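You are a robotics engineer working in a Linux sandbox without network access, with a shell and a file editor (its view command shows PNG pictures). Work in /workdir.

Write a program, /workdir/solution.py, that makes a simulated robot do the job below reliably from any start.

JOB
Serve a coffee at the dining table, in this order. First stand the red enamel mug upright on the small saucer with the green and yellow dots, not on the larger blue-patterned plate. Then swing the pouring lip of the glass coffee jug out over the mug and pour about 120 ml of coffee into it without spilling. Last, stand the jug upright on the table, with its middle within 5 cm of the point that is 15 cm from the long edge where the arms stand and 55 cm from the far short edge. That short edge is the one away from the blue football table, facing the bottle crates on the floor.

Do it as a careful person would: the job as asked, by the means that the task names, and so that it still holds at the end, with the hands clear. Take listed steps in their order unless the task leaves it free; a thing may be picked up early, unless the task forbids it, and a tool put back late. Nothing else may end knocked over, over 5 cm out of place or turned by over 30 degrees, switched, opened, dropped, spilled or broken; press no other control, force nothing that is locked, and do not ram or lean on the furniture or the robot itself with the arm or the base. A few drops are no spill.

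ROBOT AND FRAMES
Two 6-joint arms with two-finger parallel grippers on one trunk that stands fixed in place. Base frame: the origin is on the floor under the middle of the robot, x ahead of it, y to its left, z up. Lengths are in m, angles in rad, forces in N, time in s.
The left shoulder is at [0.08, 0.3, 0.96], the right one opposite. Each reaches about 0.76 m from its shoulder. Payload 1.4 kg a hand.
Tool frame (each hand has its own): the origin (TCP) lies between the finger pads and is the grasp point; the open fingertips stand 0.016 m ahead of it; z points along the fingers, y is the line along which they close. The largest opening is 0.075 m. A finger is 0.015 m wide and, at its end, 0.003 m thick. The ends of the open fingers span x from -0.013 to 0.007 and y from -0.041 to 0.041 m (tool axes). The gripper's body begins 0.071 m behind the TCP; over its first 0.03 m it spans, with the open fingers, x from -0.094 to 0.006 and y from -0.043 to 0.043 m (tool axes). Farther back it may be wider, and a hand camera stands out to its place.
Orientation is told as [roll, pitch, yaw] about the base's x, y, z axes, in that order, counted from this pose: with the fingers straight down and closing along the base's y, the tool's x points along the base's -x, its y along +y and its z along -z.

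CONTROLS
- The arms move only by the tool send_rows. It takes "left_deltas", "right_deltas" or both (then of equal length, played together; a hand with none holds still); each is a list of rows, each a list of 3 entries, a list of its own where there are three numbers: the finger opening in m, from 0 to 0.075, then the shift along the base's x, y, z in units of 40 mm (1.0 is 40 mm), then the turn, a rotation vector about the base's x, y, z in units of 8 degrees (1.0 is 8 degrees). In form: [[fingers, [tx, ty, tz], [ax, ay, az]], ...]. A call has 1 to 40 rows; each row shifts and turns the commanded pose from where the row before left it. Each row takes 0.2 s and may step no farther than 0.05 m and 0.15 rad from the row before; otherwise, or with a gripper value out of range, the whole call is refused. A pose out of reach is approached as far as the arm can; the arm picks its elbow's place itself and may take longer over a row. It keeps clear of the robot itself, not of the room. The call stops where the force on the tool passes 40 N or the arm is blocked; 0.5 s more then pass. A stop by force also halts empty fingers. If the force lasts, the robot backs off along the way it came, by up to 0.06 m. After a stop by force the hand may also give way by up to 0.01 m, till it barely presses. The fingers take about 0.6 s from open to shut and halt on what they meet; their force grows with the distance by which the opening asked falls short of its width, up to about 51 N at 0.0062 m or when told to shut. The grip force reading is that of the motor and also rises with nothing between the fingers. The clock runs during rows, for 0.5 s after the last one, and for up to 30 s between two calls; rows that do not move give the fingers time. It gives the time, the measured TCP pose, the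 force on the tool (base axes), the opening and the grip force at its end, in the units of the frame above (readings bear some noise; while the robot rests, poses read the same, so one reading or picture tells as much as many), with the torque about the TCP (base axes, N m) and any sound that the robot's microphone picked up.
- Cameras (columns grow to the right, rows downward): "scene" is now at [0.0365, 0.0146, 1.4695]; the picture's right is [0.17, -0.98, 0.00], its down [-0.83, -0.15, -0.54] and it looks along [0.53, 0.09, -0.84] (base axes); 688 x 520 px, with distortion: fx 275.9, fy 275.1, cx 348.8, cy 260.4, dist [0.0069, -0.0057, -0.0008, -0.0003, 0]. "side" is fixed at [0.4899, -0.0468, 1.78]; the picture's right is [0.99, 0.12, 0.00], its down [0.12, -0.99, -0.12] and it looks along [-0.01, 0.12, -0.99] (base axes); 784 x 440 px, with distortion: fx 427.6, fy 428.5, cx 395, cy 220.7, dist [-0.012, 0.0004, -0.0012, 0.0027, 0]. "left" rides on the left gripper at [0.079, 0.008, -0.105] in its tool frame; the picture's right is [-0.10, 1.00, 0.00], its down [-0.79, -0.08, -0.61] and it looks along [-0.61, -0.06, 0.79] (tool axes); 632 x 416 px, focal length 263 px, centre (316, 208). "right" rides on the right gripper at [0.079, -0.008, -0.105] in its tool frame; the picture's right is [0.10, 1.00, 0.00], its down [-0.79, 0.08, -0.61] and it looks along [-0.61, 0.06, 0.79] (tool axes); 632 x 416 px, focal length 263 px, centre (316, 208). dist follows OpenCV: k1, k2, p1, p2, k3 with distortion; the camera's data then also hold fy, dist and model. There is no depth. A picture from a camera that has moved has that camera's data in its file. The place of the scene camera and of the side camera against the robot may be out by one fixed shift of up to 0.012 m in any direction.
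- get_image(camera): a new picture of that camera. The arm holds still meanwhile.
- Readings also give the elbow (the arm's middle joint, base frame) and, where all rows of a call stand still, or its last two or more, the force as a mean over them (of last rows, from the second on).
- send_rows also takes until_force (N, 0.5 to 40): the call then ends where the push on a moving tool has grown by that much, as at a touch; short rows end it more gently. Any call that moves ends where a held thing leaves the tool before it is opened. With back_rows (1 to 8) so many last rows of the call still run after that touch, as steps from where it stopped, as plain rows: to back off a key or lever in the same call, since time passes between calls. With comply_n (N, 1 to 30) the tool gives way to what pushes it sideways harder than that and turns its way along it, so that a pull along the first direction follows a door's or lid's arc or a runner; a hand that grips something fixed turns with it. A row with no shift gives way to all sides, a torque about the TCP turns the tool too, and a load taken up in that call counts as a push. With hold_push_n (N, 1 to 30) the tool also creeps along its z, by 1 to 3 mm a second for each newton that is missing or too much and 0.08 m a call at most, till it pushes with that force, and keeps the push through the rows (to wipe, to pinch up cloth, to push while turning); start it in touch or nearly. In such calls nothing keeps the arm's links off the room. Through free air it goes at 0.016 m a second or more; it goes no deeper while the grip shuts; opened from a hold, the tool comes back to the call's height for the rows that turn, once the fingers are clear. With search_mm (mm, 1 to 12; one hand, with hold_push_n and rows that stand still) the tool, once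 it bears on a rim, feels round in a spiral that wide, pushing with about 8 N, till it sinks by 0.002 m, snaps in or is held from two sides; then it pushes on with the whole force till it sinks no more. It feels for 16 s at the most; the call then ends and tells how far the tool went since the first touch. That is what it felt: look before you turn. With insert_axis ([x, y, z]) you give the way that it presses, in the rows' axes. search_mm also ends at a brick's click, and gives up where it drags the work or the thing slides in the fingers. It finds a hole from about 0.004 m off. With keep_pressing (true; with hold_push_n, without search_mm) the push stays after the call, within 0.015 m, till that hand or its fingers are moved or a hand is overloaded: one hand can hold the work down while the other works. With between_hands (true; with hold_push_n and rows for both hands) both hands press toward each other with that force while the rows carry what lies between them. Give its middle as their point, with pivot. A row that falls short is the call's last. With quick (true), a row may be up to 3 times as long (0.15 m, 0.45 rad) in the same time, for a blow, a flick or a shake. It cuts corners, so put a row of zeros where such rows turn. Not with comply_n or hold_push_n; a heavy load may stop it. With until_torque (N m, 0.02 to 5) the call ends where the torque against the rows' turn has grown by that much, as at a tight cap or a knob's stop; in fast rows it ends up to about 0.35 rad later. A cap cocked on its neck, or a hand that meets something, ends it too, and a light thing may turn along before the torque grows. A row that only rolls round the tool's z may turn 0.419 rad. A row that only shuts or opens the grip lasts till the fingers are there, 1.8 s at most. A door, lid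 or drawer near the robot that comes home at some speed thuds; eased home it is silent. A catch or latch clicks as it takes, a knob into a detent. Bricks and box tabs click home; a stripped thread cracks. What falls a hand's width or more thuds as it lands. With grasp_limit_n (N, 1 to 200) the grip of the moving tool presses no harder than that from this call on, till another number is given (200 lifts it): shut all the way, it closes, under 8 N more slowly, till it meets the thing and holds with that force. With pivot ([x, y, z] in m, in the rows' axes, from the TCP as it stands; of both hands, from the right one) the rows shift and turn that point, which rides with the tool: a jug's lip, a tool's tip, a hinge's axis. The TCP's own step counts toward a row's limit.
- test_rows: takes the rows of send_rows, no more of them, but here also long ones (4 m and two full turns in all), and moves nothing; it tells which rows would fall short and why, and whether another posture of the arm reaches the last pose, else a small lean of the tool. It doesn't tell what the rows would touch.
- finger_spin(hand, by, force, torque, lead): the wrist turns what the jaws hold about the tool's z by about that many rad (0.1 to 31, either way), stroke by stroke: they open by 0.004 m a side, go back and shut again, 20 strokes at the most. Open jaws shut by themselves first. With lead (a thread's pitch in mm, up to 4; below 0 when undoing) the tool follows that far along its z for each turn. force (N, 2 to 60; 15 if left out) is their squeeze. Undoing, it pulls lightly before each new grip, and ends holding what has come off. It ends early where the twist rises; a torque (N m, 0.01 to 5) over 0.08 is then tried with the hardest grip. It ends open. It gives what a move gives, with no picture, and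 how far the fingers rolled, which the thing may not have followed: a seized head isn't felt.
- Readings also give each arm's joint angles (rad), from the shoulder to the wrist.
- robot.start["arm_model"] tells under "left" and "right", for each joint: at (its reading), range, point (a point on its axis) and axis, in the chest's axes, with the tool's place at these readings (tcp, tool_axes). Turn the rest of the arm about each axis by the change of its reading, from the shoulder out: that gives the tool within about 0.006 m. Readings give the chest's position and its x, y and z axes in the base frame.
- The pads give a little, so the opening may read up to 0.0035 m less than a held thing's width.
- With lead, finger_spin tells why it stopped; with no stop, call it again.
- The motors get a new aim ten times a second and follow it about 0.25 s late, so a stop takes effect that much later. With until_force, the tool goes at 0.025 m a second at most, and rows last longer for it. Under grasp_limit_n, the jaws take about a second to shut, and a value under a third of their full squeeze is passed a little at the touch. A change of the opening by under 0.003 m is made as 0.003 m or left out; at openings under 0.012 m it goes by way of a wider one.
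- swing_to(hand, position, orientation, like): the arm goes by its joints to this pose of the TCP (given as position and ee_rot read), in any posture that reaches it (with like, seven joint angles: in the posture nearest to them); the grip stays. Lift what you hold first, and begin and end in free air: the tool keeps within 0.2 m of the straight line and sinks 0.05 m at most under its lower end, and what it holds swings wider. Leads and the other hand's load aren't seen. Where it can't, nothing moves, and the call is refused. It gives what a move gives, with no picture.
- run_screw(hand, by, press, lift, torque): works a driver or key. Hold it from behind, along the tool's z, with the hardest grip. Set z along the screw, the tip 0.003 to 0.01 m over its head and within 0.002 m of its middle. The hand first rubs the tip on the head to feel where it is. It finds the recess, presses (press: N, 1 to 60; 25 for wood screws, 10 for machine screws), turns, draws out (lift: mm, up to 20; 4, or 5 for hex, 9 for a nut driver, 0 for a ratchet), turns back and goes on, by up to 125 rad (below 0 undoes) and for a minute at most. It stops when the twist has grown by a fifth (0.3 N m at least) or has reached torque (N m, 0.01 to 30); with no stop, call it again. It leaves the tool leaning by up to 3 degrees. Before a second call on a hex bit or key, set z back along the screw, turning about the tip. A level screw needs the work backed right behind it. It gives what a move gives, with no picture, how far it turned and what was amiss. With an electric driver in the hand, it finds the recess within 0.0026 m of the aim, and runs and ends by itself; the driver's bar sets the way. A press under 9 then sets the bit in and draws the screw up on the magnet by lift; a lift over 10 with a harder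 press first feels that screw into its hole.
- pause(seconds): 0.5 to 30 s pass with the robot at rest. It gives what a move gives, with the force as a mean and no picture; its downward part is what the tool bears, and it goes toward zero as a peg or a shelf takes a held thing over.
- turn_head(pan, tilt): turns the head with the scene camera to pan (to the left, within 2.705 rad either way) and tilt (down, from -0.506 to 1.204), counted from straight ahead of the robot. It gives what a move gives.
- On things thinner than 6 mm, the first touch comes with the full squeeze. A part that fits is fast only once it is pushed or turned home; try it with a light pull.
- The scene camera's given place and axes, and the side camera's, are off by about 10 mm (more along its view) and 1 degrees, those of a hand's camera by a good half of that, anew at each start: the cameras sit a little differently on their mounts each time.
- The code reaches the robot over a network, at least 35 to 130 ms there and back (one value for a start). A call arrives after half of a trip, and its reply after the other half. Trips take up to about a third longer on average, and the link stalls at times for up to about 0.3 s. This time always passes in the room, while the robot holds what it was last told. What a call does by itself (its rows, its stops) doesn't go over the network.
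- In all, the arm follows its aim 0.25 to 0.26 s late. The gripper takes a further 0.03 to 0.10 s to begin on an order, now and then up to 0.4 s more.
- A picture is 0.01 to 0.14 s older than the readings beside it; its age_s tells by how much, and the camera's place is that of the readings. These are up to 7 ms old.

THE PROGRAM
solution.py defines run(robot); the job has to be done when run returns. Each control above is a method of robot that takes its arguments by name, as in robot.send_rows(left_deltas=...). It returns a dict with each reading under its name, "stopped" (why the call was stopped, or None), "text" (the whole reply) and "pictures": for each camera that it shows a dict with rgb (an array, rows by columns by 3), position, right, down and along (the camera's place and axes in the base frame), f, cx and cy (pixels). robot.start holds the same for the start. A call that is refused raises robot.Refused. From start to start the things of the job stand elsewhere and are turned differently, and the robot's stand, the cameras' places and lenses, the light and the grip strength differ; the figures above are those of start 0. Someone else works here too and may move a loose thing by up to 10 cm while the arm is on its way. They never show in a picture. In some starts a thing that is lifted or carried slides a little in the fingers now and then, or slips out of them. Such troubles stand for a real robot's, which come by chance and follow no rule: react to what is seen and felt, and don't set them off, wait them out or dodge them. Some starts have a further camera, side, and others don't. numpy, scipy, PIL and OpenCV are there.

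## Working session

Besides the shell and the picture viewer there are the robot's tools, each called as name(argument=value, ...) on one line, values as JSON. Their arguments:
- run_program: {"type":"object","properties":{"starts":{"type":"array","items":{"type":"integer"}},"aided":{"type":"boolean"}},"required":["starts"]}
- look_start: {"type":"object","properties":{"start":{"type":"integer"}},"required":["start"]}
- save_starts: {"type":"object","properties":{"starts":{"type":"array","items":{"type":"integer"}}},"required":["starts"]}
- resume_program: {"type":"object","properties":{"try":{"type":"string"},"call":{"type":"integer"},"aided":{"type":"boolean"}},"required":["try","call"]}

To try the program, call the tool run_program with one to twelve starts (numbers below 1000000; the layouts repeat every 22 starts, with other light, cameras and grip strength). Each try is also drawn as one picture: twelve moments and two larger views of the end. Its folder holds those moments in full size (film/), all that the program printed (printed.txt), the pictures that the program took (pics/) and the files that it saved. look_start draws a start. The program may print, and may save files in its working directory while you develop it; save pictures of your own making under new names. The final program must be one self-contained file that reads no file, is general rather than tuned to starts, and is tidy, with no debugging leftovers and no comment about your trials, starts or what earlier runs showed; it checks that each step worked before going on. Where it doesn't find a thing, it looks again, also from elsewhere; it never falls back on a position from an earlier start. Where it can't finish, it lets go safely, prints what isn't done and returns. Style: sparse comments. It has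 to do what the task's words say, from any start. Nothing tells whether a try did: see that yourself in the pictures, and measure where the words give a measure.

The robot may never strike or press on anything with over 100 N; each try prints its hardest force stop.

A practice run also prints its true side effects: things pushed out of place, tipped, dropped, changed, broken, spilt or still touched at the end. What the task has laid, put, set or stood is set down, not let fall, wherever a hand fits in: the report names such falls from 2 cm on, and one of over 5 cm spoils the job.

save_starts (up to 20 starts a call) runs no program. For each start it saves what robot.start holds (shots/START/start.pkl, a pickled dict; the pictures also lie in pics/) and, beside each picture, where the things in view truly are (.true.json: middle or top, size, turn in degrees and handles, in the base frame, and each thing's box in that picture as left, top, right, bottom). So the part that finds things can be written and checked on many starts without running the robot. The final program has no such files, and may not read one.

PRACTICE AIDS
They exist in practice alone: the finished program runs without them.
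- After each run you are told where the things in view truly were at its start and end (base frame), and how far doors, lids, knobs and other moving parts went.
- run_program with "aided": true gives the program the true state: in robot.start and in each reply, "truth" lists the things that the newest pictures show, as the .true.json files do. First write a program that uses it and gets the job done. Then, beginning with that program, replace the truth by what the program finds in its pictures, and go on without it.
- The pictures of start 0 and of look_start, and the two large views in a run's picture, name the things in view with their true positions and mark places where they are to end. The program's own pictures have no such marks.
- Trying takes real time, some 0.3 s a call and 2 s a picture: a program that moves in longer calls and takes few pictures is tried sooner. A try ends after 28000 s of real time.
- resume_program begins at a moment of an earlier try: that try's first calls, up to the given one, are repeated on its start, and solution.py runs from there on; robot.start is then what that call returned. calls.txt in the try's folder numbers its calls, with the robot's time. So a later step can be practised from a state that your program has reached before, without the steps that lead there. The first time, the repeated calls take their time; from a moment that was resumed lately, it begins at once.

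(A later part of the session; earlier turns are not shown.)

```bash
cd /workdir && cat src/c_things.py src/d_rig.py
```

```text
# ---------------------------------------------------------------- the things
# Each has its origin under its middle. The mug's handle points along x, the jug's along -x.

TABLE_Z = 0.76
TABLE_AHEAD = np.array([0.82, -0.05, TABLE_Z])
TABLE_HALF, TABLE_LEG = np.array([0.42, 0.72]), np.array([0.335, 0.63])
MUG_RIM, MUG_TOP, MUG_BORE, MUG_FLOOR = 0.0394, 0.0783, 0.0365, 0.004
JUG_LIP = np.array([0.046, 0, 0.105])
SEAT, MIDDLE = 0.008 * Z, 0.04 * Z
ROD, ROD_Z, ROD_END = 0.0072, 0.0945, -0.1019


def mug_body(eye):
    facing, wall = heading(eye), line(0.012 * Z, 0.06 * Z, 8)
    return np.vstack([tube(*arc(MUG_RIM, MUG_TOP, facing, pi, 36), 0.0022, eye, DARK),
                      tube(*wall, np.interp(wall[0][:, 2], [0.01, 0.07], [0.0368, 0.0397]), eye, RED),
                      stroke(*arc(0.0376, 0.002, facing, 1.0, 14), Z, RED)])


def mug_handle(eye):
    corners = [(0.048, 0, 0.0615), (0.069, 0, 0.058), (0.072, 0, 0.036), (0.05, 0, 0.022)]
    return np.vstack([tube(*line(a, b, 4), 0.004, eye, RED) for a, b in zip(corners, corners[1:])])


def saucer_body(eye):
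    return np.vstack([stroke(*arc(0.078, 0.0225, 0, pi, 48), -level(np.linspace(-pi, pi, 48)), COOL),
                      tube(*arc(0.0475, 0.009, 0, pi, 12), 0.001, eye, DARK)])


def jug_body(eye):
    facing, near = heading(eye), np.arccos(min(0.0502 / np.hypot(*eye[:2]), 1)) - 0.25
    belly = line(0.01 * Z, 0.04 * Z, 5)
    return np.vstack([stroke(*arc(0.0502, 0.0863, facing, near, 16), Z, BLACK),
                      stroke(*arc(0.0502, 0.1013, facing, near, 16), -Z, BLACK),
                      stroke(*arc(0.0502, 0.0863, facing + pi, 1.0, 12), Z, BLACK),
                      stroke(*arc(0.0511, 0.1011, facing + pi, 1.2, 16), -Z, BLACK),
                      tube(*line(0.0863 * Z, 0.1013 * Z, 2), 0.0502, eye, BLACK),
                      tube(*belly, np.interp(belly[0][:, 2], [0.01, 0.04], [0.0488, 0.0559]), eye, DARK),
                      stroke(*arc(0.0457, 0.003, facing, 0.9, 10), Z, DARK)])


def jug_handle(eye):
    x, z = ROD_END + 0.016, ROD_Z - 0.016
    points, tangents = (part[:, [0, 2, 1]] for part in arc(0.016, 0, 0.75 * pi, pi / 4, 4))
    return np.vstack([tube(*line((-0.056, 0, ROD_Z), (x, 0, ROD_Z), 6), ROD, eye, BLACK),
                      tube(points + [x, 0, z], tangents, ROD, eye, BLACK),
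                      tube(*line((ROD_END, 0, z), (ROD_END, 0, 0.029), 8), ROD, eye, BLACK)])


# Likenesses take the logarithms of red, green and blue, less those of the table's wood.
def like_wood(r, g, b):
    return soft(abs(g - 0.55 * r - 0.45 * b), 0.06, 0.015) * soft(abs(r - b), 0.7, 0.4) * soft(r, -0.9, -0.5)


def like_enamel(r, g, b):
    return soft(r - 1.5 * g + 0.5 * b, 0.2, 0.45)


def like_china(r, g, b):
    return soft(b - r, 0.2, 0.4) * soft(b, 0.3, 0.55)


def like_dots(r, g, b):
    return soft(g - 0.45 * r - 0.55 * b, 0.02, 0.1) * soft(g, -0.2, 0.1)


def like_coffee(r, g, b):
    return soft(r, -0.3, -0.8) * soft(r - g, 0.15, 0.0)


class Thing:
    """What a thing looks like, the balls that hold it (body first), and where it was last seen.

    Its wall is pinched at the radius and height `pinch`, where it leans inward by `lean`.
    """
    handle, pose, plain = None, None, 0.5

    def outline(self, eye):
        return np.vstack([self.body(eye), self.handle(eye)]) if self.handle else self.body(eye)


class Mug(Thing):
    name, body, handle = "mug", staticmethod(mug_body), staticmethod(mug_handle)
    weight, lift, pinch, lean = 1.8, 0.045, (0.038, 0.064), rad(-2)
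    balls = np.array([[0, 0, 0.025, 0.045], [0, 0, 0.058, 0.045], [0.055, 0, 0.042, 0.028]])
    probes = [(like_enamel, np.vstack([ring(0.028, 0.012), ring(0.028, 0.04), ring(0.025, 0.07)]), 1.0),
              (like_enamel, ring(0.085, 0.04, 12), -1.0)]


class Saucer(Thing):
    name, body, plain = "saucer", staticmethod(saucer_body), 0.38
    balls = np.array([[*point, 0.025] for point in ring(0.058, 0.005, 10)])
    probes = [(like_china, ring(0.062, 0.016, 16), 0.6), (like_china, ring(0.095, 0.02, 16), -0.8),
              (like_dots, np.vstack([ring(0.012, 0.008, 6), ring(0.024, 0.008), ring(0.037, 0.008, 11)]), 0.6)]


class Jug(Thing):
    name, body, handle = "jug", staticmethod(jug_body), staticmethod(jug_handle)
    weight, lift, pinch, lean = 8.2, 0.015, (0.048, 0.088), rad(13)
    balls = np.array([[0, 0, 0.04, 0.058], [0, 0, 0.075, 0.058], [-0.085, 0, 0.088, 0.026], [-0.1, 0, 0.045, 0.02]])
    probes = [(like_coffee, np.vstack([ring(0.04, 0.012), ring(0.03, 0.03), ring(0.05, 0.094, 12)]), 1.0),
              (like_coffee, ring(0.1, 0.05, 12), -1.0)]


def top_grid(pitch):
    x, y = (np.arange(pitch - half, half, pitch) for half in TABLE_HALF)
    return np.stack(np.broadcast_arrays(x[:, None], y, 0.0), -1).reshape(-1, 3)


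def tones(view, table):
    logs, spots = np.log(view.rgb + 8), view.project(table(top_grid(0.03)))
    if view.shows(spots).sum() < 10:
        return np.zeros((3,) + logs.shape[:2], np.float32)
    return np.moveaxis(logs - np.median(view.colours(spots[view.shows(spots)], logs), 0), -1, 0)


def probe(view, image, points):
    pixels = view.project(points)
    return view.colours(pixels, image) * view.shows(pixels)


def step_strength(inner, outer):
    """How plainly wood gives way to something else, at each of several distances from an edge."""
    return soft(norm(inner - outer), 0.2, 1.2).min(0)


def rough_table(view, tone, wood, colour):
    """The top's direction from its planks; its place from its edges and its two near legs."""
    r, g, b = tone
    cells = np.stack(np.broadcast_arrays(*np.ogrid[-0.7:0.7:0.005, -1.3:1.3:0.005], 0.0), -1)
    middle = cells[70:210, 160:360] + TABLE_AHEAD
    slope = np.gradient(view.colours(view.project(middle), g))
    doubled = (slope[0] + 1j * slope[1]) ** 2 * cv2.erode(probe(view, wood, middle), np.ones((3, 3)))
    frame = upright(TABLE_AHEAD, np.angle((doubled / (abs(doubled) + 0.001)).sum()) / 2)

    pixels = view.project(frame(cells))
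    flat, woody, shown = view.colours(pixels, colour), view.colours(pixels, wood), view.shows(pixels)
    score, half = 0, np.rint(TABLE_HALF / 0.005).astype(int)
    for axis, sign in ((0, -1), (0, 1), (1, -1), (1, 1)):
        inner, outer = (np.array([np.roll(flat, s * sign * k, axis) for k in (1, 2, 4)]) for s in (1, -1))
        edge = step_strength(inner, outer) * np.roll(woody, 4 * sign, axis) * np.roll(shown, -4 * sign, axis)
        length, play = np.ones((2, 2), int)
        length[axis], play[1 - axis] = 2 * half[1 - axis], 7
        side = cv2.blur(cv2.dilate(edge, np.ones(play[::-1])), length.tolist(), borderType=cv2.BORDER_CONSTANT)
        score = score + np.roll(side, -sign * half[axis], axis)
    dark = soft(g, -0.2, -0.9) * soft(r - b, -0.4, -0.2)
    legs = sum(probe(view, dark, frame(cells - depth * Z)) for depth in (0.4, 0.52, 0.64)) / 3
    legs -= np.maximum(np.roll(legs, 30, 1), np.roll(legs, -30, 1))
    for sign in (-1, 1):
        score += 0.5 * np.roll(legs.clip(0), np.rint(TABLE_LEG * [1, sign] / 0.005).astype(int), (0, 1))
    inside = (abs(cells[..., :2]) < [0.28, 0.58]).all(-1)
    return frame @ Pose(cells[inside][score[inside].argmax()])


def find_table(view):
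    """The table top as a rectangle of colour steps. It also levels the camera's pose."""
    r, g, b = tone = tones(view, Pose(TABLE_AHEAD))
    wood = cv2.blur(like_wood(r, g, b), (5, 5))
    colour = cv2.medianBlur(np.dstack([(g - 0.55 * r - 0.45 * b) / 0.05, g / 0.2, (r - b) / 0.25]), 3)
    start = rough_table(view, tone, wood, colour)
    corners = np.r_[TABLE_HALF, 0] * [[-1, -1, 0], [1, -1, 0], [1, 1, 0], [-1, 1, 0], [-1, -1, 0]]
    edge, onward = np.hstack([line(a, b, 50) for a, b in zip(corners, corners[1:])])

    def placed(v):
        table = upright(start.p + v[..., :3] * [1, 1, 0], start.yaw + v[..., 5])
        return table, (table + v[..., :3] * Z).turned(turn(v[..., 3:] * [1, 1, 0]), view.pose.p)

    spread, dice = np.array([0.03, 0.03, 0.012, 0.012, 0.012, 0.025]), np.random.default_rng(0)
    best = spread * dice.normal(size=(40, 6))
    for blur in np.geomspace(0.012, 0.001, 16):
        tries = dice.multivariate_normal(best.mean(0), 1.6 * np.cov(best.T), 240)
        offsets = np.multiply.outer(np.outer([1, -1], blur + np.array([0.003, 0.009, 0.017])), np.cross(Z, onward))
        pixels = view.project(placed(tries)[1][:, None]((edge + offsets)[:, :, None]))
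        seen = view.shows(pixels).all((0, 1)) * view.colours(pixels[0, -1], wood)
        steps = np.array([[view.colours(line_of_pixels, colour) for line_of_pixels in side] for side in pixels])
        merit = (step_strength(*steps) * seen).mean(-1)
        best = tries[np.argsort(0.003 * norm(tries / spread) ** 2 - merit)[:40]]
    table, seen = placed(best.mean(0))
    view.pose = table @ seen.inverse @ view.pose
    return Fit(table, np.median(merit))


def candidates(view, table, thing, count=3):
    """The places on the table whose colours are most like the thing's."""
    places, colours = table(top_grid(0.01)), tones(view, table)
    score = sum(weight * probe(view, like(*colours), places[:, None] + points).mean(1)
                for like, points, weight in thing.probes)
    found = []
    while len(found) < count and score.max() > 0.3:
        best = places[score.argmax()]
        found.append(Fit(Pose(best), score.max()))
        score[norm(places - best) < 0.06] = 0
    return found


def contrast(view, outline, pose):
    seen = trace(view, outline, pose)
    if not len(seen.points):
        return 0.0
    inner, outer = (view.colours(seen.pixels + s * seen.normals) for s in (-1.5, 1.5))
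    return np.clip((shade(inner, seen.tints) - shade(outer, seen.tints)) / (outer.mean(1) + 25), -0.3, 0.3).sum()


def with_handle(view, thing, pose):
    """The pose turned about its own axis to where the handle shows best."""
    if not thing.handle:
        return pose
    turns = [pose @ upright(0 * Z, yaw) for yaw in rad(np.arange(0, 360, 3))]
    return max(turns, key=lambda turned: contrast(view, thing.handle, turned))


# How far to search in pixels, the shift and turn to expect, and how often to shake a poor fit loose.
Search = namedtuple("Search", "window spread shakes")
FROM_ABOVE = Search(12, np.array([0.02, 0.02, 0.003, 0.02, 0.02, 0.02]), 0)
FIRST_LOOK = Search(90, np.array([0.03, 0.03, 0.03, 0.06, 0.06, 0.12]), 30)
NEXT_LOOK = Search(22, np.array([0.006, 0.006, 0.006, 0.04, 0.04, 0.04]), 20)


def fit_near(view, outline, guess, search):
    """The best fit near a guess; the farther from it a fit lies, the more it has to show."""
    def judged(start):
        fit = refine([view], outline, start, search.spread, prior=Pose(start.p, guess.R))
        if not fit.pose:
            return fit
        change = np.r_[fit.pose(CENTRE) - guess(CENTRE), turn_vector(fit.pose.R @ guess.R.T)] / search.spread
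        return Fit(fit.pose, fit.quality - min(0.015 * change @ change, 0.12))

    starts = sweep(view, outline, guess, search.window, np.arange(-3, 4) * search.window / 4000, 5)
    best, dice = best_of(map(judged, [guess, *starts])), np.random.default_rng(0)
    for _ in range(search.shakes):
        if best.pose and best.quality < 0.58:
            centre, (shift, twist) = best.pose(CENTRE), dice.normal(size=(2, 3))
            shaken = best.pose.turned(turn(twist * search.spread[3:]), centre) + 0.002 * shift
            best = best_of([best, judged(shaken + 0.04 * dice.normal() * (centre - view.pose.p))])
    return best


def coffee_in_jug(view, pose):
    """The height of the coffee, from the far edge of its surface."""
    def surface(z):
        radius = np.interp(z, [0.01, 0.04, 0.05, 0.086], [0.0488, 0.0559, 0.0555, 0.047])
        return lambda eye: stroke(*arc(radius, z, heading(eye) + pi, 1.1, 30), -Z, DARK)

    heights = np.arange(0.02, 0.075, 0.0005)
    steps = np.array([contrast(view, surface(z), pose) for z in heights])
    return np.average(heights, weights=(steps - 0.7 * steps.max()).clip(1e-9))


def coffee_in_mug(view, pose):
    """The millilitres in the mug, from how far down its far wall is red."""
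    heights = np.arange(0.07, MUG_FLOOR, -0.0002)
    facing = heading(pose.inverse(view.pose.p))
    wall = pose(ring(MUG_BORE, 0, 72)[27:45] @ turn(Z, facing + pi).T + along(Z, heights)[:, None])
    r, g, _ = np.moveaxis(view.colours(view.project(wall)), -1, 0)
    red = np.median((r - g) / (r + g + 20), axis=1)
    wet = heights[red < 0.45 * np.maximum.accumulate(red)]
    return 1e6 * pi * MUG_BORE ** 2 * (wet.max(initial=MUG_FLOOR) - MUG_FLOOR)

# ---------------------------------------------------------------- the robot

def step(a, b):
    return b.p - a.p, turn_vector(b.R @ a.R.T)


def stepped(pose, shift, twist):
    return Pose(pose.p + shift, turn(twist) @ pose.R)


def eased(knots, speed, spin, most):
    """Poses 0.2 s apart along straight legs, easing in and out; speed in m/s, spin in rad/s."""
    legs = [step(a, b) for a, b in zip(knots, knots[1:])]
    times = np.cumsum([0] + [max(norm(shift) / speed, norm(twist) / spin, 1e-3) for shift, twist in legs])
    ramp = min(3, int(times[-1] / 0.4))
    count = min(int(np.ceil(times[-1] / 0.2)) + ramp, most)
    pace = np.minimum(np.minimum(np.arange(1, count + 1), np.arange(count, 0, -1)), ramp + 1)
    path = []
    for t in times[-1] * np.cumsum(pace) / pace.sum():
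        i = min(np.searchsorted(times, t), len(legs)) - 1
        part = (t - times[i]) / (times[i + 1] - times[i])
        path.append(stepped(knots[i], part * legs[i][0], part * legs[i][1]))
    return path


class Arm:
    """One arm. It keeps track of the commanded pose, which leads the measured one under a load."""

    def __init__(self, rig, hand):
        self.rig, self.hand = rig, hand
        self.opening, self.gripped, self.load = OPEN, OPEN, NO_LOAD
        self.command = self.aim = self.pose
        self.twist, self.offset = Pose(), 0 * Z
        self.mount, self.lens, self.failures = camera_mount(hand), None, []

    @property
    def pose(self):
        rolled = Rotation.from_euler("xyz", self.rig.state[self.hand + "_ee_rot"]).as_matrix()
        return Pose(self.rig.state[self.hand + "_position"], rolled @ FINGERS_DOWN)

    @property
    def width(self):
        return self.rig.state[self.hand + "_width"]

    @property
    def given(self):
        """How far the fingers have been pushed apart since they shut."""
        return max(0.0, self.width - self.gripped)

    @property
    def laden(self):
        return self.load.weight > 0 and self.width > 0.001

    def own(self, poses):
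        """Tool poses from the head's view of the table, as this arm found things to lie when it gripped."""
        return poses @ self.twist + self.offset

    def check_hold(self):
        if abs(self.width - self.gripped) > 0.0035:
            raise Trouble(f"the load has slipped in the {self.hand} hand")

    def trust(self, poses):
        """Less than 1 where the fingers would point as they did when something went wrong."""
        return np.prod([1 - 0.5 * soft(norm(poses.up - way), 0.5, 0.1) for way in self.failures], 0)

    def send(self, commands):
        """Play commanded poses, one a row."""
        rows = []
        for command in commands:
            shift, twist = step(self.command, command)
            parts = int(max(norm(shift) / 0.049, norm(twist) / 0.148)) + 1
            rows += [[self.opening, (shift / parts / 0.04).tolist(), (twist / parts / rad(8)).tolist()]] * parts
            self.command = command
        for i in range(0, len(rows), 40):
            reply = self.rig.call("send_rows", **{self.hand + "_deltas": rows[i:i + 40]})
            if reply["stopped"]:
                self.command = self.aim = self.pose
                raise Trouble(f"the {self.hand} arm stopped: {reply['stopped']}")
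            if any("out of reach" in key for key in reply):
                self.aim = self.pose
                self.command = braced(self.hand, self.aim, self.load)
                if self.laden:
                    raise Trouble(f"the {self.hand} arm fell short with its load")
                return

    def course(self, poses, speed, spin, most=80):
        path = eased([self.aim, *poses], speed, spin, most)
        self.aim = path[-1]
        return [braced(self.hand, pose, self.load) for pose in path]

    def taking_up(self, rows):
        """Commands that keep the tool in place while its load grows from nothing."""
        weights = np.linspace(0, self.load.weight, rows + 1)
        return [braced(self.hand, self.aim, Load(weight, self.load.middle)) for weight in weights]

    def move(self, *poses, speed=0.22, spin=0.7):
        commands = self.course(poses, speed, spin)
        self.send(commands + commands[-1:])

    def nudge(self, pose):
        """Move by what the measured pose lacks of `pose`."""
        self.move(stepped(self.aim, *step(self.pose, pose)), speed=0.05, spin=0.25)

    def settle(self, pose, within=0.0015):
        """Work off what friction leaves of a move."""
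        for _ in range(3):
            shift, twist = step(self.pose, pose)
            if norm(shift) > within or norm(twist) > 8 * within:
                self.nudge(pose)

    def grip(self, opening):
        self.opening = opening
        self.send([self.command] * 4)
        self.gripped = self.width

    def calibrate(self, pictures):
        """Find the camera on the hand, and what it can see past the open fingers."""
        fit = fit_mount(self.hand, pictures)
        if fit.quality > 0.3:
            self.mount = fit.pose
        self.lens = View(pictures[-1])
        self.lens.pose = self.mount
        for solid in hand_solids(OPEN):
            self.lens.cover(solid)

    def look(self):
        view = View(self.rig.picture(self.hand))
        view.hand = view.pose @ camera_mount(self.hand).inverse
        view.pose = view.hand @ self.mount
        for solid in hand_solids(self.width):
            view.cover(view.hand(solid))
        return view


class Rig:
    def __init__(self, robot):
        self.robot, self.state = robot, dict(robot.start)
        self.arms = [Arm(self, hand) for hand in SIDE]
        self.head_mount = Pose()

    def other(self, arm):
        return self.arms[arm is self.arms[0]]

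    def call(self, control, **arguments):
        try:
            reply = getattr(self.robot, control)(**arguments)
        except self.robot.Refused as refusal:
            raise Trouble(f"{control} was refused: {refusal}") from refusal
        self.state.update(reply)
        return reply

    def picture(self, camera):
        return self.robot.get_image(camera=camera)["pictures"][camera]

    def look(self, pan, tilt=0.85):
        if norm(np.subtract(self.state["head pan, tilt"], [pan, tilt])) > 0.02:
            self.call("turn_head", pan=float(pan), tilt=tilt)
        view = View(self.picture("scene"))
        view.pose = view.pose @ self.head_mount
        for arm in self.arms:
            view.cover_balls(arm_balls(arm.hand, arm.pose) + [0, 0, 0, 0.015])
        return view
```

```bash
cd /workdir && cat src/e_plan.py; cat dev/hook.py; cat dev/off.py; cat dev/rp.sh; cat dev/sub.py
```

```text
# ---------------------------------------------------------------- planning
# An ease is 1 well within reach and clear of everything, and below 0 where a pose cannot be had.

HEAD_POLE = np.array([[0, 0, z, 0.07] for z in np.arange(0.9, 1.6, 0.1)])
TRUNK_FRONT = 0.22
HOPELESS = 50
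PROGRESS = np.linspace(0, 1, 11)
STAND_OFF = 0.085
READY_TILT, LEAN = rad(25), rad(14)
FULCRUM = np.array([-0.056, 0, ROD_Z - ROD])


def strain(ease):
    return 9 * (1 - np.clip(ease, -1, 1)) ** 3 + HOPELESS * (ease < 0)


class Room:
    """The space left by the table, the job's things, the arms, and all else on the table that is not wood.

    What a view does not show is taken over from the room as it was before.
    """

    def __init__(self, rig, table, view, things, before):
        self.rig, self.table, self.things = rig, table, things
        self.corner = np.r_[-TABLE_HALF - 0.1, 0]
        cells = self.corner + 0.01 * np.moveaxis(np.indices((105, 165, 30)), 0, -1)
        top, balls = table(cells[:, :, 0]), np.vstack([thing.pose.place(thing.balls) for thing in things])
        view.cover_balls(balls - [0, 0, 0, 0.01])
        stood = np.min([norm(top - thing.pose.p) for thing in things], 0) < 0.06
        self.unseen = ~view.shows(view.project(top)) & ~stood & (before.unseen if before else True)

        view.cover_balls(balls + [0, 0, 0, 0.014])
        r, g, b = tones(view, table)
        foreign = np.float32(cv2.blur(np.hypot((g - 0.55 * r - 0.45 * b) / 0.08, (r - b) / 0.22), (3, 3)) > 1)
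        foreign = cv2.morphologyEx(foreign, cv2.MORPH_OPEN, np.ones((3, 3)))
        solid = (probe(view, foreign, table(cells)) > 0.5) & (abs(cells) < [*TABLE_HALF - 0.03, 0.16]).all(-1)
        solid[..., 0] = binary_opening(solid[..., 0], np.ones((2, 2))) & (top[..., 0] > TRUNK_FRONT)
        bowls = binary_opening(solid[..., 7], np.ones((9, 9)))
        solid[bowls, :8] = True
        self.solid = np.where(view.shows(view.project(table(cells))), solid, before.solid) if before else solid
        self.distances = 0.01 * distance_transform_edt(~np.logical_and.accumulate(self.solid, 2))

    def cells(self, points):
        return np.moveaxis(self.table.inverse(points) - self.corner, -1, 0) / 0.01

    def doubt(self, stands):
        """The cost of standing a thing where the table has not been seen."""
        feet = self.cells(stands.p[..., None, :] + ring(0.045, 0, 12))[:2]
        return 14 * map_coordinates(np.float32(self.unseen), feet, order=1, mode="nearest").mean(-1)

    def clearance(self, balls, skip=(), extra=HEAD_POLE):
        clutter = map_coordinates(self.distances, self.cells(balls[..., :3]), order=1, mode="nearest") - balls[..., 3]
        known = [thing.pose.place(thing.balls) for thing in self.things if thing not in skip]
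        return np.minimum(clutter.min(-1), gap(balls, np.vstack([*known, extra])))

    def arm_clearance(self, arm, poses, skip=()):
        balls, other = arm_balls(arm.hand, poses), self.rig.other(arm)
        local = self.table.inverse(balls[..., :3])
        outside = np.concatenate([abs(local[..., :2]) - TABLE_HALF, local[..., 2:]], -1).clip(0)
        robot = np.vstack([HEAD_POLE, arm_balls(other.hand, other.pose)])
        return np.minimum((norm(outside) - balls[..., 3]).min(-1), self.clearance(balls, skip, robot))

    def ease(self, arm, poses, skip=(), load=NO_LOAD):
        reach = slack(arm.hand, arm.own(poses), load)
        return np.minimum(reach / 0.2, self.arm_clearance(arm, poses, skip) / 0.03).clip(max=1) * arm.trust(poses)

    def elbow_room(self, thing, poses, skip=()):
        """How far a thing stays from all others and from the table's edges."""
        inside = (TABLE_HALF - abs(self.table.inverse(poses.p)[..., :2])).min(-1) - 0.04
        return np.minimum(self.clearance(poses.place(thing.balls), (thing, *skip)), inside)

    def squeeze(self, thing, routes, skip=()):
        """The cost of routes that pass nearer to something than they begin and end."""
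        room = self.elbow_room(thing, routes, skip)
        wanted = np.minimum(np.minimum(room[..., :1], room[..., -1:]), 0.03)
        return 150 * (wanted - room).clip(0).max(-1)


def backed_off(grip, distance=STAND_OFF):
    """On the way to a grip, along the middle line of the wedge-shaped fingers."""
    return grip @ Pose([-min(0.36 * distance, 0.018), 0, -distance])


def free_way(room, arm, goal):
    """Poses along a swing of the joints, bent as little as keeps the arm clear."""
    first, last = (joints_for(arm.hand, pose)[0] for pose in (arm.aim, goal))
    t = np.linspace(0, 1, 21)[:, None]
    bends = np.stack(combinations((0, -0.25, -0.5, 0.25), (0, -0.12, -0.25, -0.5, -0.8), (0, -0.2, 0.3, 0.6),
                                  (0, 0.4), [0], [0]), 1)
    angles = first + t * (last - first) + sin(pi * t) * bends[:, None]
    poses = chain(arm.hand, angles)[0]
    clear = room.arm_clearance(arm, poses)
    gone = np.pad(norm(np.diff(poses.p, axis=1)).cumsum(1), ((0, 0), (1, 0)))
    wanted = np.minimum(np.minimum(clear[:, :1] + 0.3 * gone, clear[:, -1:] + 0.3 * (gone[:, -1:] - gone)), 0.05)
    limits = np.minimum(angles - np.maximum(JOINT_LOW, [-3, -3, 0.35, -3, -3, -3]), JOINT_HIGH - angles).min(-1)
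    cost = 100 * (wanted - clear).clip(0).max(1) + norm(bends) + HOPELESS * (limits[:, 1:-1].min(1) < 0)
    return [*poses[cost.argmin(), 1:-1], goal]


def routes_from(start, places, turns, bows):
    """Routes of an upright thing, each bowed out of the straight line."""
    line_to = start.p + PROGRESS[:, None] * (places - start.p)[..., None, :]
    return upright(line_to + sin(pi * PROGRESS)[:, None] * bows[:, None], start.yaw + np.outer(turns, PROGRESS))


def bowed_routes(room, thing, places, turns, costs, skip=()):
    """The cheapest routes of a thing to any of these places and turns."""
    i, bow = combinations(np.arange(len(turns)), (0, -0.04, -0.08, 0.04))
    routes = routes_from(thing.pose, (places + 0 * level(turns))[i], turns[i], along(room.table.R[:, 0], bow))
    costs = costs[i] + 8 * abs(bow) + room.squeeze(thing, routes + thing.lift * Z, skip)
    best = np.argsort(costs)[:24]
    return routes[best], costs[best]


Stroke = namedtuple("Stroke", "cost arm grip route whole")


def remoteness(thing, stands):
    """The cost of having to take a thing up by its rim at these poses."""
    rims = stands.p + thing.pinch[1] * Z
    reach = np.max([slack(hand, Pose(rims, pointing(bearing(hand, rims), rad(42)))) for hand in SIDE], 0)
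    return 4 * soft(reach, 0.4, -0.2) ** 2


def plan_stroke(room, thing, routes, costs):
    """The pinch on the rim that takes a thing farthest along one of its routes."""
    side, dip, angle = combinations((-1, 1), rad([34, 42, 50, 58, 68]), rad(np.arange(0, 360, 10)))
    grips = Pose(thing.pinch[0] * level(angle + side * pi / 2) + thing.pinch[1] * Z,
                 turn(level(angle), side * thing.lean) @ pointing(angle, dip))
    short = 1.5 + 5 * (1 - PROGRESS) + HOPELESS * (room.elbow_room(thing, routes) < 0.015) + room.doubt(routes)
    short[:, 0], short[:, -1] = HOPELESS, 0
    strokes, awkward = [], 3 * (dip - rad(54)) ** 2 + 5 * (dip < rad(40))
    for arm in room.rig.arms:
        tools = thing.pose @ grips
        first = np.min([room.ease(arm, tools, [thing]), room.ease(arm, backed_off(tools), [thing]),
                        gap(grips.place(HAND_BALLS), thing.balls[2:]) / 0.012], 0)
        fit = np.argsort(strain(first) + awkward)[:80]
        held = grips[fit][:, None]
        ease = room.ease(arm, routes[:, None] @ held + thing.lift / 2 * Z, [thing], Load(thing.weight, held.inverse(MIDDLE)))
        ease = np.minimum(np.minimum.accumulate(ease, -1), first[fit, None])
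        cost = (costs[:, None] + short)[:, None] + strain(ease) + awkward[fit, None]
        route, grip, end = np.unravel_index(cost.argmin(), cost.shape)
        strokes.append(Stroke(cost.min(), arm, held[grip, 0], routes[route, :end + 1], PROGRESS[end] == 1))
    best = min(strokes, key=lambda stroke: stroke.cost)
    if best.cost >= HOPELESS:
        raise Trouble(f"no hand can move the {thing.name} by its rim")
    return best


def plan_watch(room, arm, target, wanted, busy, blockers, lowest, facing=None):
    """A pose from which this hand's camera sees the wanted points, clear of the busy balls; and its cost."""
    yaw, elevation, distance, aside, roll = combinations(
        bearing(arm.hand, target) + rad(np.arange(-90, 91, 10)), lowest + rad([0, 6, 12]), (0.25, 0.3, 0.35, 0.41),
        (-0.45, 0, 0.45), rad([-75, -50, -25, 0, 25, 50, 75]))
    sight = Pose(target, pointing(yaw, elevation, roll)).back(distance)
    poses = sight @ Pose(R=turn(X, aside) @ turn(Y, rad(15))) @ Pose(-arm.mount.p)
    cost = 5 * (distance - 0.25) + 0.6 * abs(aside) + 0.3 * abs(roll) + (elevation - lowest)
    if facing is not None:
        cost += 4 * (abs(wrap(yaw - facing)) - rad(55)).clip(0) ** 2 + HOPELESS * (abs(wrap(yaw - facing)) > rad(95))
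    cost += strain(np.minimum(slack(arm.hand, poses) / 0.15, room.clearance(arm_balls(arm.hand, poses)) / 0.04))
    keep = np.argsort(cost)[:800]
    poses, sight, cost = poses[keep], sight[keep], cost[keep]
    cost += strain((gap(arm_balls(arm.hand, poses), busy) - 0.055) / 0.07) + strain(arm.trust(poses))
    cost += 6 * (1 - arm.lens.shows(arm.lens.project(poses.inverse[:, None](wanted))).mean(1))
    cost += 60 * (-gap(sight.place(np.outer(np.arange(0.03, 0.2, 0.03), [0, 0, 1, 0.15])), blockers)).clip(0)
    return poses[cost.argmin()], cost.min()


def handle_grip(hand, dip):
    """Fingers above and below the whole of the handle's top bar, from the side that faces the robot."""
    axes = turn(X, dip) @ pointing(-pi / 2, 0, -pi / 2) @ turn(Y, rad(-27))
    return as_right(hand, Pose([-0.0845, 0, ROD_Z], axes).back(-0.024))


def tipped(angle):
    """The jug tipped forward over the lower finger."""
    return Pose().turned(turn(Y, angle), FULCRUM)


def pouring(rim, azimuth, tilt):
    """The jug's pose with its lip over the mug, as low as its belly allows."""
    height = np.interp(tilt, rad([25, 40, 48, 55, 65, 75]), [0.125, 0.078, 0.063, 0.055, 0.046, 0.041])
    return Pose(rim + along(Z, height) - 0.008 * level(azimuth), turn(Z, azimuth) @ turn(Y, tilt)) @ Pose(-JUG_LIP)


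def pour_poses(rim, azimuth):
    """The jug's poses from its arrival to the steepest tilt."""
    jugs = pouring(rim, azimuth, np.r_[READY_TILT, READY_TILT, rad([43, 55, 68, 78])])
    return jugs @ tipped(np.r_[-READY_TILT - LEAN, np.zeros(5)])


def lowest_of_rim(jug):
    return jug(JUG_LIP * Z) + JUG_LIP[0] * unit(jug.up[2] * jug.up - Z)


def pour_costs(room, arm, jug, rim, grip, azimuths):
    """The arm stalls where it has to rest with too much sag, so that counts as well."""
    tools = pour_poses(rim, azimuths[:, None]) @ grip
    load = Load(jug.weight, grip.inverse(MIDDLE))
    sag = norm(braced(arm.hand, tools, load).p - tools.p)[:, :4].max(1)
    return strain(np.minimum(room.ease(arm, tools, [jug], load).min(1), (0.073 - sag) / 0.014))


def watch_pour(room, arm, jug, rim, grip, azimuth):
    jugs = pour_poses(rim, azimuth)
    hands = arm_balls(arm.hand, jugs @ grip)
    busy = np.concatenate([hands, jugs.place(jug.balls)], 1).reshape(-1, 4)
    wanted = np.vstack([rim + ring(0.05, 0, 12), jugs[2](ring(0.05, 0.094)), jugs[2](ring(0.05, 0.02))])
    return plan_watch(room, room.rig.other(arm), rim, wanted, busy, hands[2], rad(47), azimuth + pi)


Pour = namedtuple("Pour", "cost arm grip azimuth")


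def plan_pour(room, jug, rim):
    """Which hand pours, with which grip and toward where, so that the other can watch."""
    options = []
    for arm in room.rig.arms:
        azimuths = -SIDE[arm.hand] * rad(np.arange(0, 150, 6))
        for dip in rad([0, 8, 16]):
            grip = handle_grip(arm.hand, dip)
            costs = pour_costs(room, arm, jug, rim, grip, azimuths) + 2.5 * (arm.hand == "left") - dip
            options += [Pour(cost, arm, grip, azimuth) for cost, azimuth in zip(costs, azimuths) if cost < HOPELESS]
    best = Pour(HOPELESS, None, None, None)
    for option in sorted(options, key=lambda option: option.cost)[:24]:
        if option.cost + 1 < best.cost:
            cost = option.cost + watch_pour(room, option.arm, jug, rim, option.grip, option.azimuth)[1]
            best = option._replace(cost=cost) if cost < best.cost else best
    if not best.arm:
        raise Trouble("neither hand can pour where the mug stands")
    return best


def stand_costs(room, arm, jug, grip, stands, lean=LEAN):
    """The cost of taking the jug up, or setting it down, by its handle at these poses."""
    tools, load = stands @ grip, Load(jug.weight, grip.inverse(MIDDLE))
    return strain(np.min([room.ease(arm, backed_off(tools), [jug]), room.ease(arm, tools, [jug], load),
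                          room.ease(arm, stands @ tipped(-lean) @ grip + 0.06 * Z, [jug], load)], 0))


def free_stands(room, jug, place):
    """Poses for the jug at and around a place, and how cramped each one is."""
    x, y, yaw = combinations(np.arange(-4, 5) * 0.03, np.arange(-8, 9) * 0.04, rad(np.arange(-180, 180, 10)))
    stands = upright(place + np.c_[x, y, 0 * x] @ room.table.R.T, yaw)
    spare = room.elbow_room(jug, stands)
    return stands[spare > 0.005], 60 * (0.035 - spare[spare > 0.005]).clip(0)


def plan_carry(room, arm, jug, grip, stand, over, lean=LEAN):
    """The jug's poses from just above its stand to over the mug, and their cost.

    It leans back on the way, so that it stays on the fingers and keeps its coffee should the grip give.
    """
    rise, bow, hop = combinations((0.04, 0.08, 0.12), (0, -0.05, 0.05), (0, 0.04))
    bows = along(room.table.R[:, 0], bow) + along(Z, hop)
    routes = routes_from(stand, over.p, wrap(over.yaw - stand.yaw) + 0 * bow, bows)
    routes = (routes + along(Z, np.outer(rise, 1 - PROGRESS))) @ tipped(-lean)
    ease = room.ease(arm, routes @ grip, [jug], Load(jug.weight, grip.inverse(MIDDLE))).min(1)
    cost = strain(ease) + room.squeeze(jug, routes) + 6 * (rise + abs(bow) + hop)
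    return [stand @ tipped(-lean) + 0.03 * Z, *routes[cost.argmin()]], cost.min()

import pickle as _pk, time as _time, traceback as _tb, sys as _sys, builtins as _bi
np.set_printoptions(precision=3,suppress=True,linewidth=200)
class Spy:
    def __init__(s,robot):
        s._r=robot; s.start=robot.start; s.Refused=robot.Refused; s.log=[('start',dict(robot.start))]; s.T={}; s.t=0; s._note(robot.start)
    def _note(s,r):
        s.t=r.get('time',s.t)
        for t in r.get('truth',[]) or []: s.T[t['name']]=t
    def __getattr__(s,n):
        f=getattr(s._r,n)
        def g(**k):
            r=f(**k); d=dict(r); d['args']=k; s.log.append(('pic' if n=='get_image' else n,d)); s._note(r)
            odd=[(key[:5],str(r[key])[:110]) for key in r if ('reach' in key or 'sound' in key or key=='stopped') and r[key]]
            if odd: _p('!!',odd)
            return r
        return g
_S=None; _L=[]; _POUR=[]
def _p(*a): _L.append(' '.join(map(str,('[%d %.0fs]'%(len(_S.log)-1,_S.t),*a))))
def print(*a): _p('>>>',*a); _bi.print('[%d]'%(len(_S.log)-1),*a)
def _D(x): return int(round(np.degrees(x)))
def _PS(p): return '(%.3f %.3f %.3f y%d t%d)'%(*p.p,_D(p.yaw),_D(p.tilt))
def _mm(v): return np.round(np.asarray(v)*1000).astype(int)
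def _wrap(cls,name,after=None,before=None):
    f=getattr(cls,name) if cls else globals()[name]
    def g(*a,**k):
        if before: before(*a,**k)
        r=f(*a,**k)
        if after: after(r,*a,**k)
        return r
    setattr(cls,name,g) if cls else globals().__setitem__(name,g)
_Q=[0]; _SEEN={}; _J=[None]
_wrap(None,'fit_near',lambda r,*a,**k:_Q.__setitem__(0,r.quality))
_wrap(None,'fit_mount',lambda r,h,p:_p('mount',h,'q%.2f'%r.quality))
_wrap(None,'find_table',lambda r,v:_p('table',_PS(r.pose),'q%.2f'%r.quality))
_wrap(Job,'survey',lambda r,j:(_J.__setitem__(0,j),_p('survey',*[t.name+_PS(t.pose) for t in j.things],'goal',j.table(JUG_GOAL)[:2],'depth %.1f'%(1e3*j.depths[-1]))))
def _true(n):
    t=_S.T[n]
    if n=='coffee jug': return Pose(t['centre'],turn(Z,rad(t['yaw']+90))@turn(Y,rad(t['tilt'])))@Pose([0.0275,0,-0.0525])
    return upright([*t['centre'][:2],t['foot_top_z'][0]],rad(t['yaw']))@Pose([-0.0185*(n=='enamel mug'),0,0])
_see=see
def see(v,t,o,g,w):
    try: r=_see(v,t,o,g,w)
    except Trouble: _p('  see FAIL',t.name,'q%.2f'%_Q[0]); raise
    _SEEN[t.name]=r
    if t.name=='jug' and o is jug_body:
        x='true %s tilt %s'%(_mm(_true('coffee jug')(JUG_LIP)-_true('enamel mug')(MUG_TOP*Z)),_S.T['coffee jug']['tilt']) if 'coffee jug' in _S.T else ''
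        _p('  lip q%.2f'%_Q[0],_mm(lowest_of_rim(r)-_SEEN['mug'].p-MUG_TOP*Z),'tilt %.1f'%np.degrees(r.tilt),'guess %.1f'%np.degrees(g.tilt),x)
    else: _p('  see',t.name,'q%.2f'%_Q[0],_mm(r.p-g.p),'y%d'%_D(wrap(r.yaw-g.yaw)),'t%.1f'%np.degrees(r.tilt),*([_mm(_SEEN['mug'].p-r(SEAT))] if t.name=='saucer' else []))
    return r
_wrap(Job,'take',lambda r,j,a,t,g,*x:_p('took',t.name,a.hand,'w',a.width,'off',_mm(r.p-g.p),np.round(np.degrees(turn_vector(r.R@g.R.T))),'offset',_mm(a.offset)))
_wrap(Job,'shift',None,lambda j,t,s,*x:_p('shift',t.name,s.arm.hand,'cost %.1f'%s.cost,'dip',_D(np.arcsin(-s.grip.up[2])),'head',_D(heading((t.pose@s.grip).up)),'->',_PS(s.route[-1]),s.whole))
_wrap(Job,'carry',lambda r,j,a,*x,**k:_p('carried',a.hand,'w',a.width,'err',_mm(a.pose.p-a.aim.p),np.round(np.degrees(step(a.aim,a.pose)[1])),'gap',_mm(norm(a.pose.p-a.command.p)),'F',j.rig.state[a.hand+'_contact_force']))
_wrap(Job,'in_hand',lambda r,j,a,h:_p('in hand q%.2f w'%_Q[0],a.width,_mm(r.p-h.p),np.round(np.degrees(turn_vector(r.R@h.R.T)))))
_wrap(None,'plan_pour',lambda r,*a:_p('plan',r.arm.hand,'cost %.1f'%r.cost,'az',_D(r.azimuth),'dip',_D(np.arcsin(-r.grip.up[2]))))
_wrap(None,'coffee_in_mug',lambda r,*a:_p('  ml %.1f'%r))
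def _dose(j,a,h,az,rest,amount):
    _POUR.append(round(j.poured))
    _p('dose',np.round(amount),'had %.1f'%j.poured,'onset %.1f'%np.degrees(j.onset),'rest %.1f'%np.degrees(rest),'felt %.1f'%np.degrees((a.pose@h.inverse).tilt),'seen %.1f'%np.degrees(_SEEN['jug'].tilt),'true',_S.T.get('coffee jug',{}).get('tilt'),'w',a.width,'gap',_mm(norm(a.pose.p-a.command.p)))
_wrap(Job,'dose',None,_dose)
_run=run
def run(robot):
    global _S
    _S=Spy(robot); t0=_time.process_time()
    try: _run(_S)
    except Exception: _tb.print_exc(file=_sys.stdout)
    finally:
        _pk.dump(_S.log,open('log.pkl','wb')); print('END cpu %.0f'%(_time.process_time()-t0),'ml',_POUR,_J[0] and round(_J[0].poured)); open('trace.txt','w').write('\n'.join(_L)+'\n')
# offline replay: job_at(run, n) runs the current sources on the log and stops before call n+1
import sys,pickle,glob,time,builtins
import os
_s=open(os.environ['OLD']+'/solution.py').read().split('import pickle as _pk')[0] if os.environ.get('OLD') else ''.join(open(f).read() for f in sorted(glob.glob('src/[a-f]_*.py')))
exec(_s)
np.set_printoptions(precision=3,suppress=True,linewidth=200)
class Stop(BaseException): pass
class Log:
    class Refused(Exception): pass
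    def __init__(s,run,n): s._log=pickle.load(open(run+'/log.pkl','rb')); s._n=n; s._i=0; s.start=s._log[0][1]
    def __getattr__(s,name):
        def g(**k):
            s._i+=1
            if s._i>s._n or s._i>=len(s._log): raise Stop
            kind,d=s._log[s._i]
            assert kind==('pic' if name=='get_image' else name),(s._i,kind,name)
            return {x:y for x,y in d.items() if x!='args'}
        return g
JOBS=[]
_init=Job.__init__
def _i2(s,r): _init(s,r); JOBS.append(s)
Job.__init__=_i2
def job_at(r,n):
    try: run(Log(r,n))
    except Stop: pass
    return JOBS[-1]
def D(x): return np.round(np.degrees(x)).astype(int)
def PS(p): return '(%.3f %.3f %.3f y%d)'%(*p.p,D(p.yaw))
cd /workdir; printf '%s %s\n%s\n' "$1" "$2" "$4" > dev/replay.txt; ./mk dev/hook.py dev/replay.py $3
def sub(p,*pairs):
    p='/workdir/'+p; s=open(p).read()
    for a,b in pairs:
        assert s.count(a)==1,(p,a,s.count(a)); s=s.replace(a,b)
    open(p,'w').write(s)
def cut(p,a,b,new):
    p='/workdir/'+p; s=open(p).read(); i=s.index(a); j=s.index(b,i+1) if b else len(s)
    open(p,'w').write(s[:i]+new+s[j:])
```

```bash
cd /workdir && cat dev/t_slip2.py; echo; cat dev/replay.py; echo; cat dev/t_dose.py; echo; cat dev/show.py; echo; cat dev/e18.py; ls dev
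```

```text
exec(open('dev/off.py').read())
for r,n,x in (('055_start36',77,'056_start36'),('055_start40',112,'057_start40'),('055_start39',108,'058_start39'),('055_start32',155,'059_start32')):
    A=[]
    def pj(s,*a):
        A[:]=a
        if s.rig.robot._i==n-1: raise Stop
        return _pj(s,*a)
    _pj=globals().get('_pj') or Job.put_jug; Job.put_jug=pj
    j=job_at('runs/'+r,n); arm,held,over=A; w=j.rig.other(arm); E=pickle.load(open('runs/'+x+'/extra.pkl','rb'))
    j.rig.picture=lambda c:E[c]['pictures'][c]
    t=[t for t in j.rig.robot._log[n][1]['truth'] if t['name']=='coffee jug'][0]
    view=w.look(); felt=arm.pose@held.inverse; here=(arm.pose+-arm.offset)@arm.twist.inverse@held.inverse
    mug=see(view,j.mug,j.mug.body,j.mug.pose,FIRST_LOOK); view.cover_balls(mug.place(j.mug.balls)); view.pose=view.pose.turned(between(mug.up,Z),mug.p)
    print(r,'true',t['centre'],t['tilt'],'given %.1f'%(arm.given*1e3),'mug tilt',D(mug.tilt))
    for roll in (-0.35,0,0.35):
        t0=time.time(); g=here@Pose().turned(turn(Y,40*arm.given)@turn(X,roll),FULCRUM)
        f=fit_near(view,j.jug.body,g,FIRST_LOOK); new=here.turned(between(here.up,f.pose.up),here(FULCRUM))
        print('  q%.2f'%f.quality,'tilt',D(f.pose.tilt),'rot',D(turn_vector(here.R.T@new.R)),'dc',np.round(1e3*(new([-0.0275,0,0.0525])-t['centre'])),'%.1fs'%(time.time()-t0))


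class Replay:
    def __init__(s,robot,run,n):
        s._r=robot; s._log=_pk.load(open('/workdir/'+run+'/log.pkl','rb')); s._n=n; s._i=0; s.start=s._log[0][1]; s.Refused=robot.Refused
    def __getattr__(s,name):
        def g(**k):
            s._i+=1
            if s._i>s._n: return getattr(s._r,name)(**k)
            kind,d=s._log[s._i]
            assert kind==('pic' if name=='get_image' else name),(s._i,kind,name)
            if name=='send_rows':
                for key in k:
                    a,b=[np.array([[r[0],*r[1],*r[2]] for r in x[key]]) for x in (k,d['args'])]
                    if a.shape!=b.shape or abs(a-b).max()>0.02: _bi.print('replay differs at',s._i)
            return {x:y for x,y in d.items() if x!='args'}
        return g
_ARGS=open('/workdir/dev/replay.txt').read().split('\n')
_run2=run
def run(robot):
    r,n=_ARGS[0].split(); _run2(Replay(robot,r,int(n)))

exec(open('dev/off.py').read())
import re
def V(d):
    v=View.__new__(View); v.rgb=d['rgb'].astype(np.float32); v.covered=d['cov']; v.focal=d['focal']; v.centre=d['centre']; v.pose=Pose(*d['pose']); return v
deg=np.degrees; OUT=[]
for r in sorted(sum((glob.glob('runs/%s_*/data.pkl'%a) for a in sys.argv[1:]),[])):
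    X_=pickle.load(open(r,'rb')); T=open(r.replace('data.pkl','trace.txt')).read()
    doses=re.findall(r'dose (\S+) had (\S+) onset (\S+) rest (\S+) felt (\S+) seen (\S+) true (\S+)',T)
    if not doses: continue
    got=[d['poured'] for d in X_ if d['doses']==1]; got=got[0] if got else float(T.split()[-1])
    pre=[d for d in X_ if d['doses']==0]; link=None; E=[]
    for d in pre:
        held=Pose(*d['held']); felt=Pose(*d['pose'])@held.inverse; own=Pose(*d['pose'])@Pose(*d['twist']).inverse@held.inverse
        f=fit_near(V(d['watch']),jug_body,link@felt if link else felt,NEXT_LOOK if link else FIRST_LOOK); link=f.pose@felt.inverse
        t=d['truth']['coffee jug']['tilt']
        hv=V(d['head']); h=fit_near(hv,Jug().outline,own+-d['offset'],Search(14,np.array([.015]*3+[.07]*3),10))
        E.append((t,deg(felt.tilt)-t,deg(own.tilt)-t,deg(f.pose.tilt)-t,f.quality,deg(h.pose.tilt)-t if h.pose else 0,h.quality))
    E=np.array(E); a,_,onset,rest,_,_,true=map(float,doses[0])
    true_onset=onset+(true-rest)+(a-got)/12
    print(r[5:16],'got %3.0f'%got,'rest-true %+.1f'%(rest-true),'onset-true %+.1f'%(onset-true_onset),'depth %.1f'%(1e3*np.median(pre[0]['depths'])),'| felt %+.1f %+.1f own %+.1f %+.1f'%(E[0,1],E[-1,1],E[0,2],E[-1,2]),'| watch',*['%+.1f(%.2f)'%(e[3],e[4]) for e in E],'| head',*['%+.0f(%.2f)'%(e[5],e[6]) for e in E[[0,-1]]],flush=True)
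    OUT.append((r,E,true_onset,np.median(pre[0]['depths'])))
pickle.dump(OUT,open('/tmp/dose.pkl','wb'))

import sys,pickle; import numpy as np
from PIL import Image, ImageDraw
out=[]
for a in sys.argv[1:]:
    if a.startswith('runs'): L=pickle.load(open(a+'/log.pkl','rb')); name=a[5:]
    else:
        cam,P=list(L[int(a)][1]['pictures'].items())[0]
        im=Image.fromarray(np.uint8(P['rgb'])); out.append((im.rotate(180) if cam in('left','right') else im,name+' '+a))
cols=1 if len(out)==1 else 2 if len(out) in(2,4) else 3 if len(out)<10 else 4
w=int(min(695,1500/cols)); h=max(int(im.height*w/im.width) for im,_ in out)
M=Image.new('RGB',(w*cols,h*((len(out)+cols-1)//cols)))
for i,(im,t) in enumerate(out):
    im=im.resize((w,int(im.height*w/im.width)),Image.BICUBIC); ImageDraw.Draw(im).text((3,3),t,fill=(255,255,0)); M.paste(im,(w*(i%cols),h*(i//cols)))
M.save('v/a.png')


_DATA=[]
_see2=see
def see(v,t,o,g,w):
    r=_see2(v,t,o,g,w)
    if t.name=='jug' and o is jug_body:
        j=_J[0]; arm=[a for a in j.rig.arms if a.laden][0]
        T0=dict(_S.T)
        head=j.rig.look(j.pan); own=arm.look()
        pk=lambda p:(np.array(p.p),np.array(p.R))
        pv=lambda x:dict(rgb=x.rgb.astype(np.float16),cov=x.covered,focal=x.focal,centre=x.centre,pose=pk(x.pose))
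        _DATA.append(dict(call=len(_S.log),watch=pv(v),head=pv(head),own=pv(own),hand=pk(own.hand),arm=arm.hand,seen=pk(r),guess=pk(g),mug=pk(_SEEN['mug']),
            truth=dict(_S.T),pose=pk(arm.pose),twist=pk(arm.twist),offset=arm.offset,held=pk(_H[0]),held0=pk(_H[1]),onset=j.onset,poured=j.poured,depths=list(j.depths),doses=len(_POUR),
            other=pk(j.rig.other(arm).pose),survey=pk(j.mug.pose),q=_Q[0],table=pk(j.table)))
        _pk.dump(_DATA,open('data.pkl','wb'))
    return r
_H=[None,None]
_wrap(Job,'in_hand',lambda r,j,a,h:_H.__setitem__(slice(0,2),[r,h]))
base.py
c_handle.py
collect.py
data.py
e1.py
e10.py
e11.py
e12.py
e13.py
e14.py
e15.py
e16.py
e17.py
e18.py
e2.py
e3.py
e4.py
e5.py
e6.py
e7.py
e8.py
e9.py
feas.py
feas2.py
feas3.py
feas4.py
feas5.py
feas6.py
feas7.py
fing.py
firstdose.py
fits.py
hook.py
kinx.py
layouts.json
levels.pkl
lib.py
logt.py
mont.py
mounts.pkl
mounts1.txt
mounts2.pkl
off.py
pourlib.py
replay.py
replay.txt
res.py
rp.sh
shape.py
show.py
spots.py
spy.py
sub.py
t_bias.py
t_dose.py
t_fill.py
t_flow.py
t_goal.py
t_handle.py
t_handle2.py
t_handle3.py
t_handle4.py
t_job.py
t_level.py
t_mask.py
t_meet.py
t_ml.py
t_ml2.py
t_mount.py
t_on.py
t_plan.py
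t_reach.py
t_room.py
t_scene.py
t_see.py
t_slip.py
t_slip2.py
t_tab.py
t_tilt.py
try13.sh
wv.py
zoom.py
```

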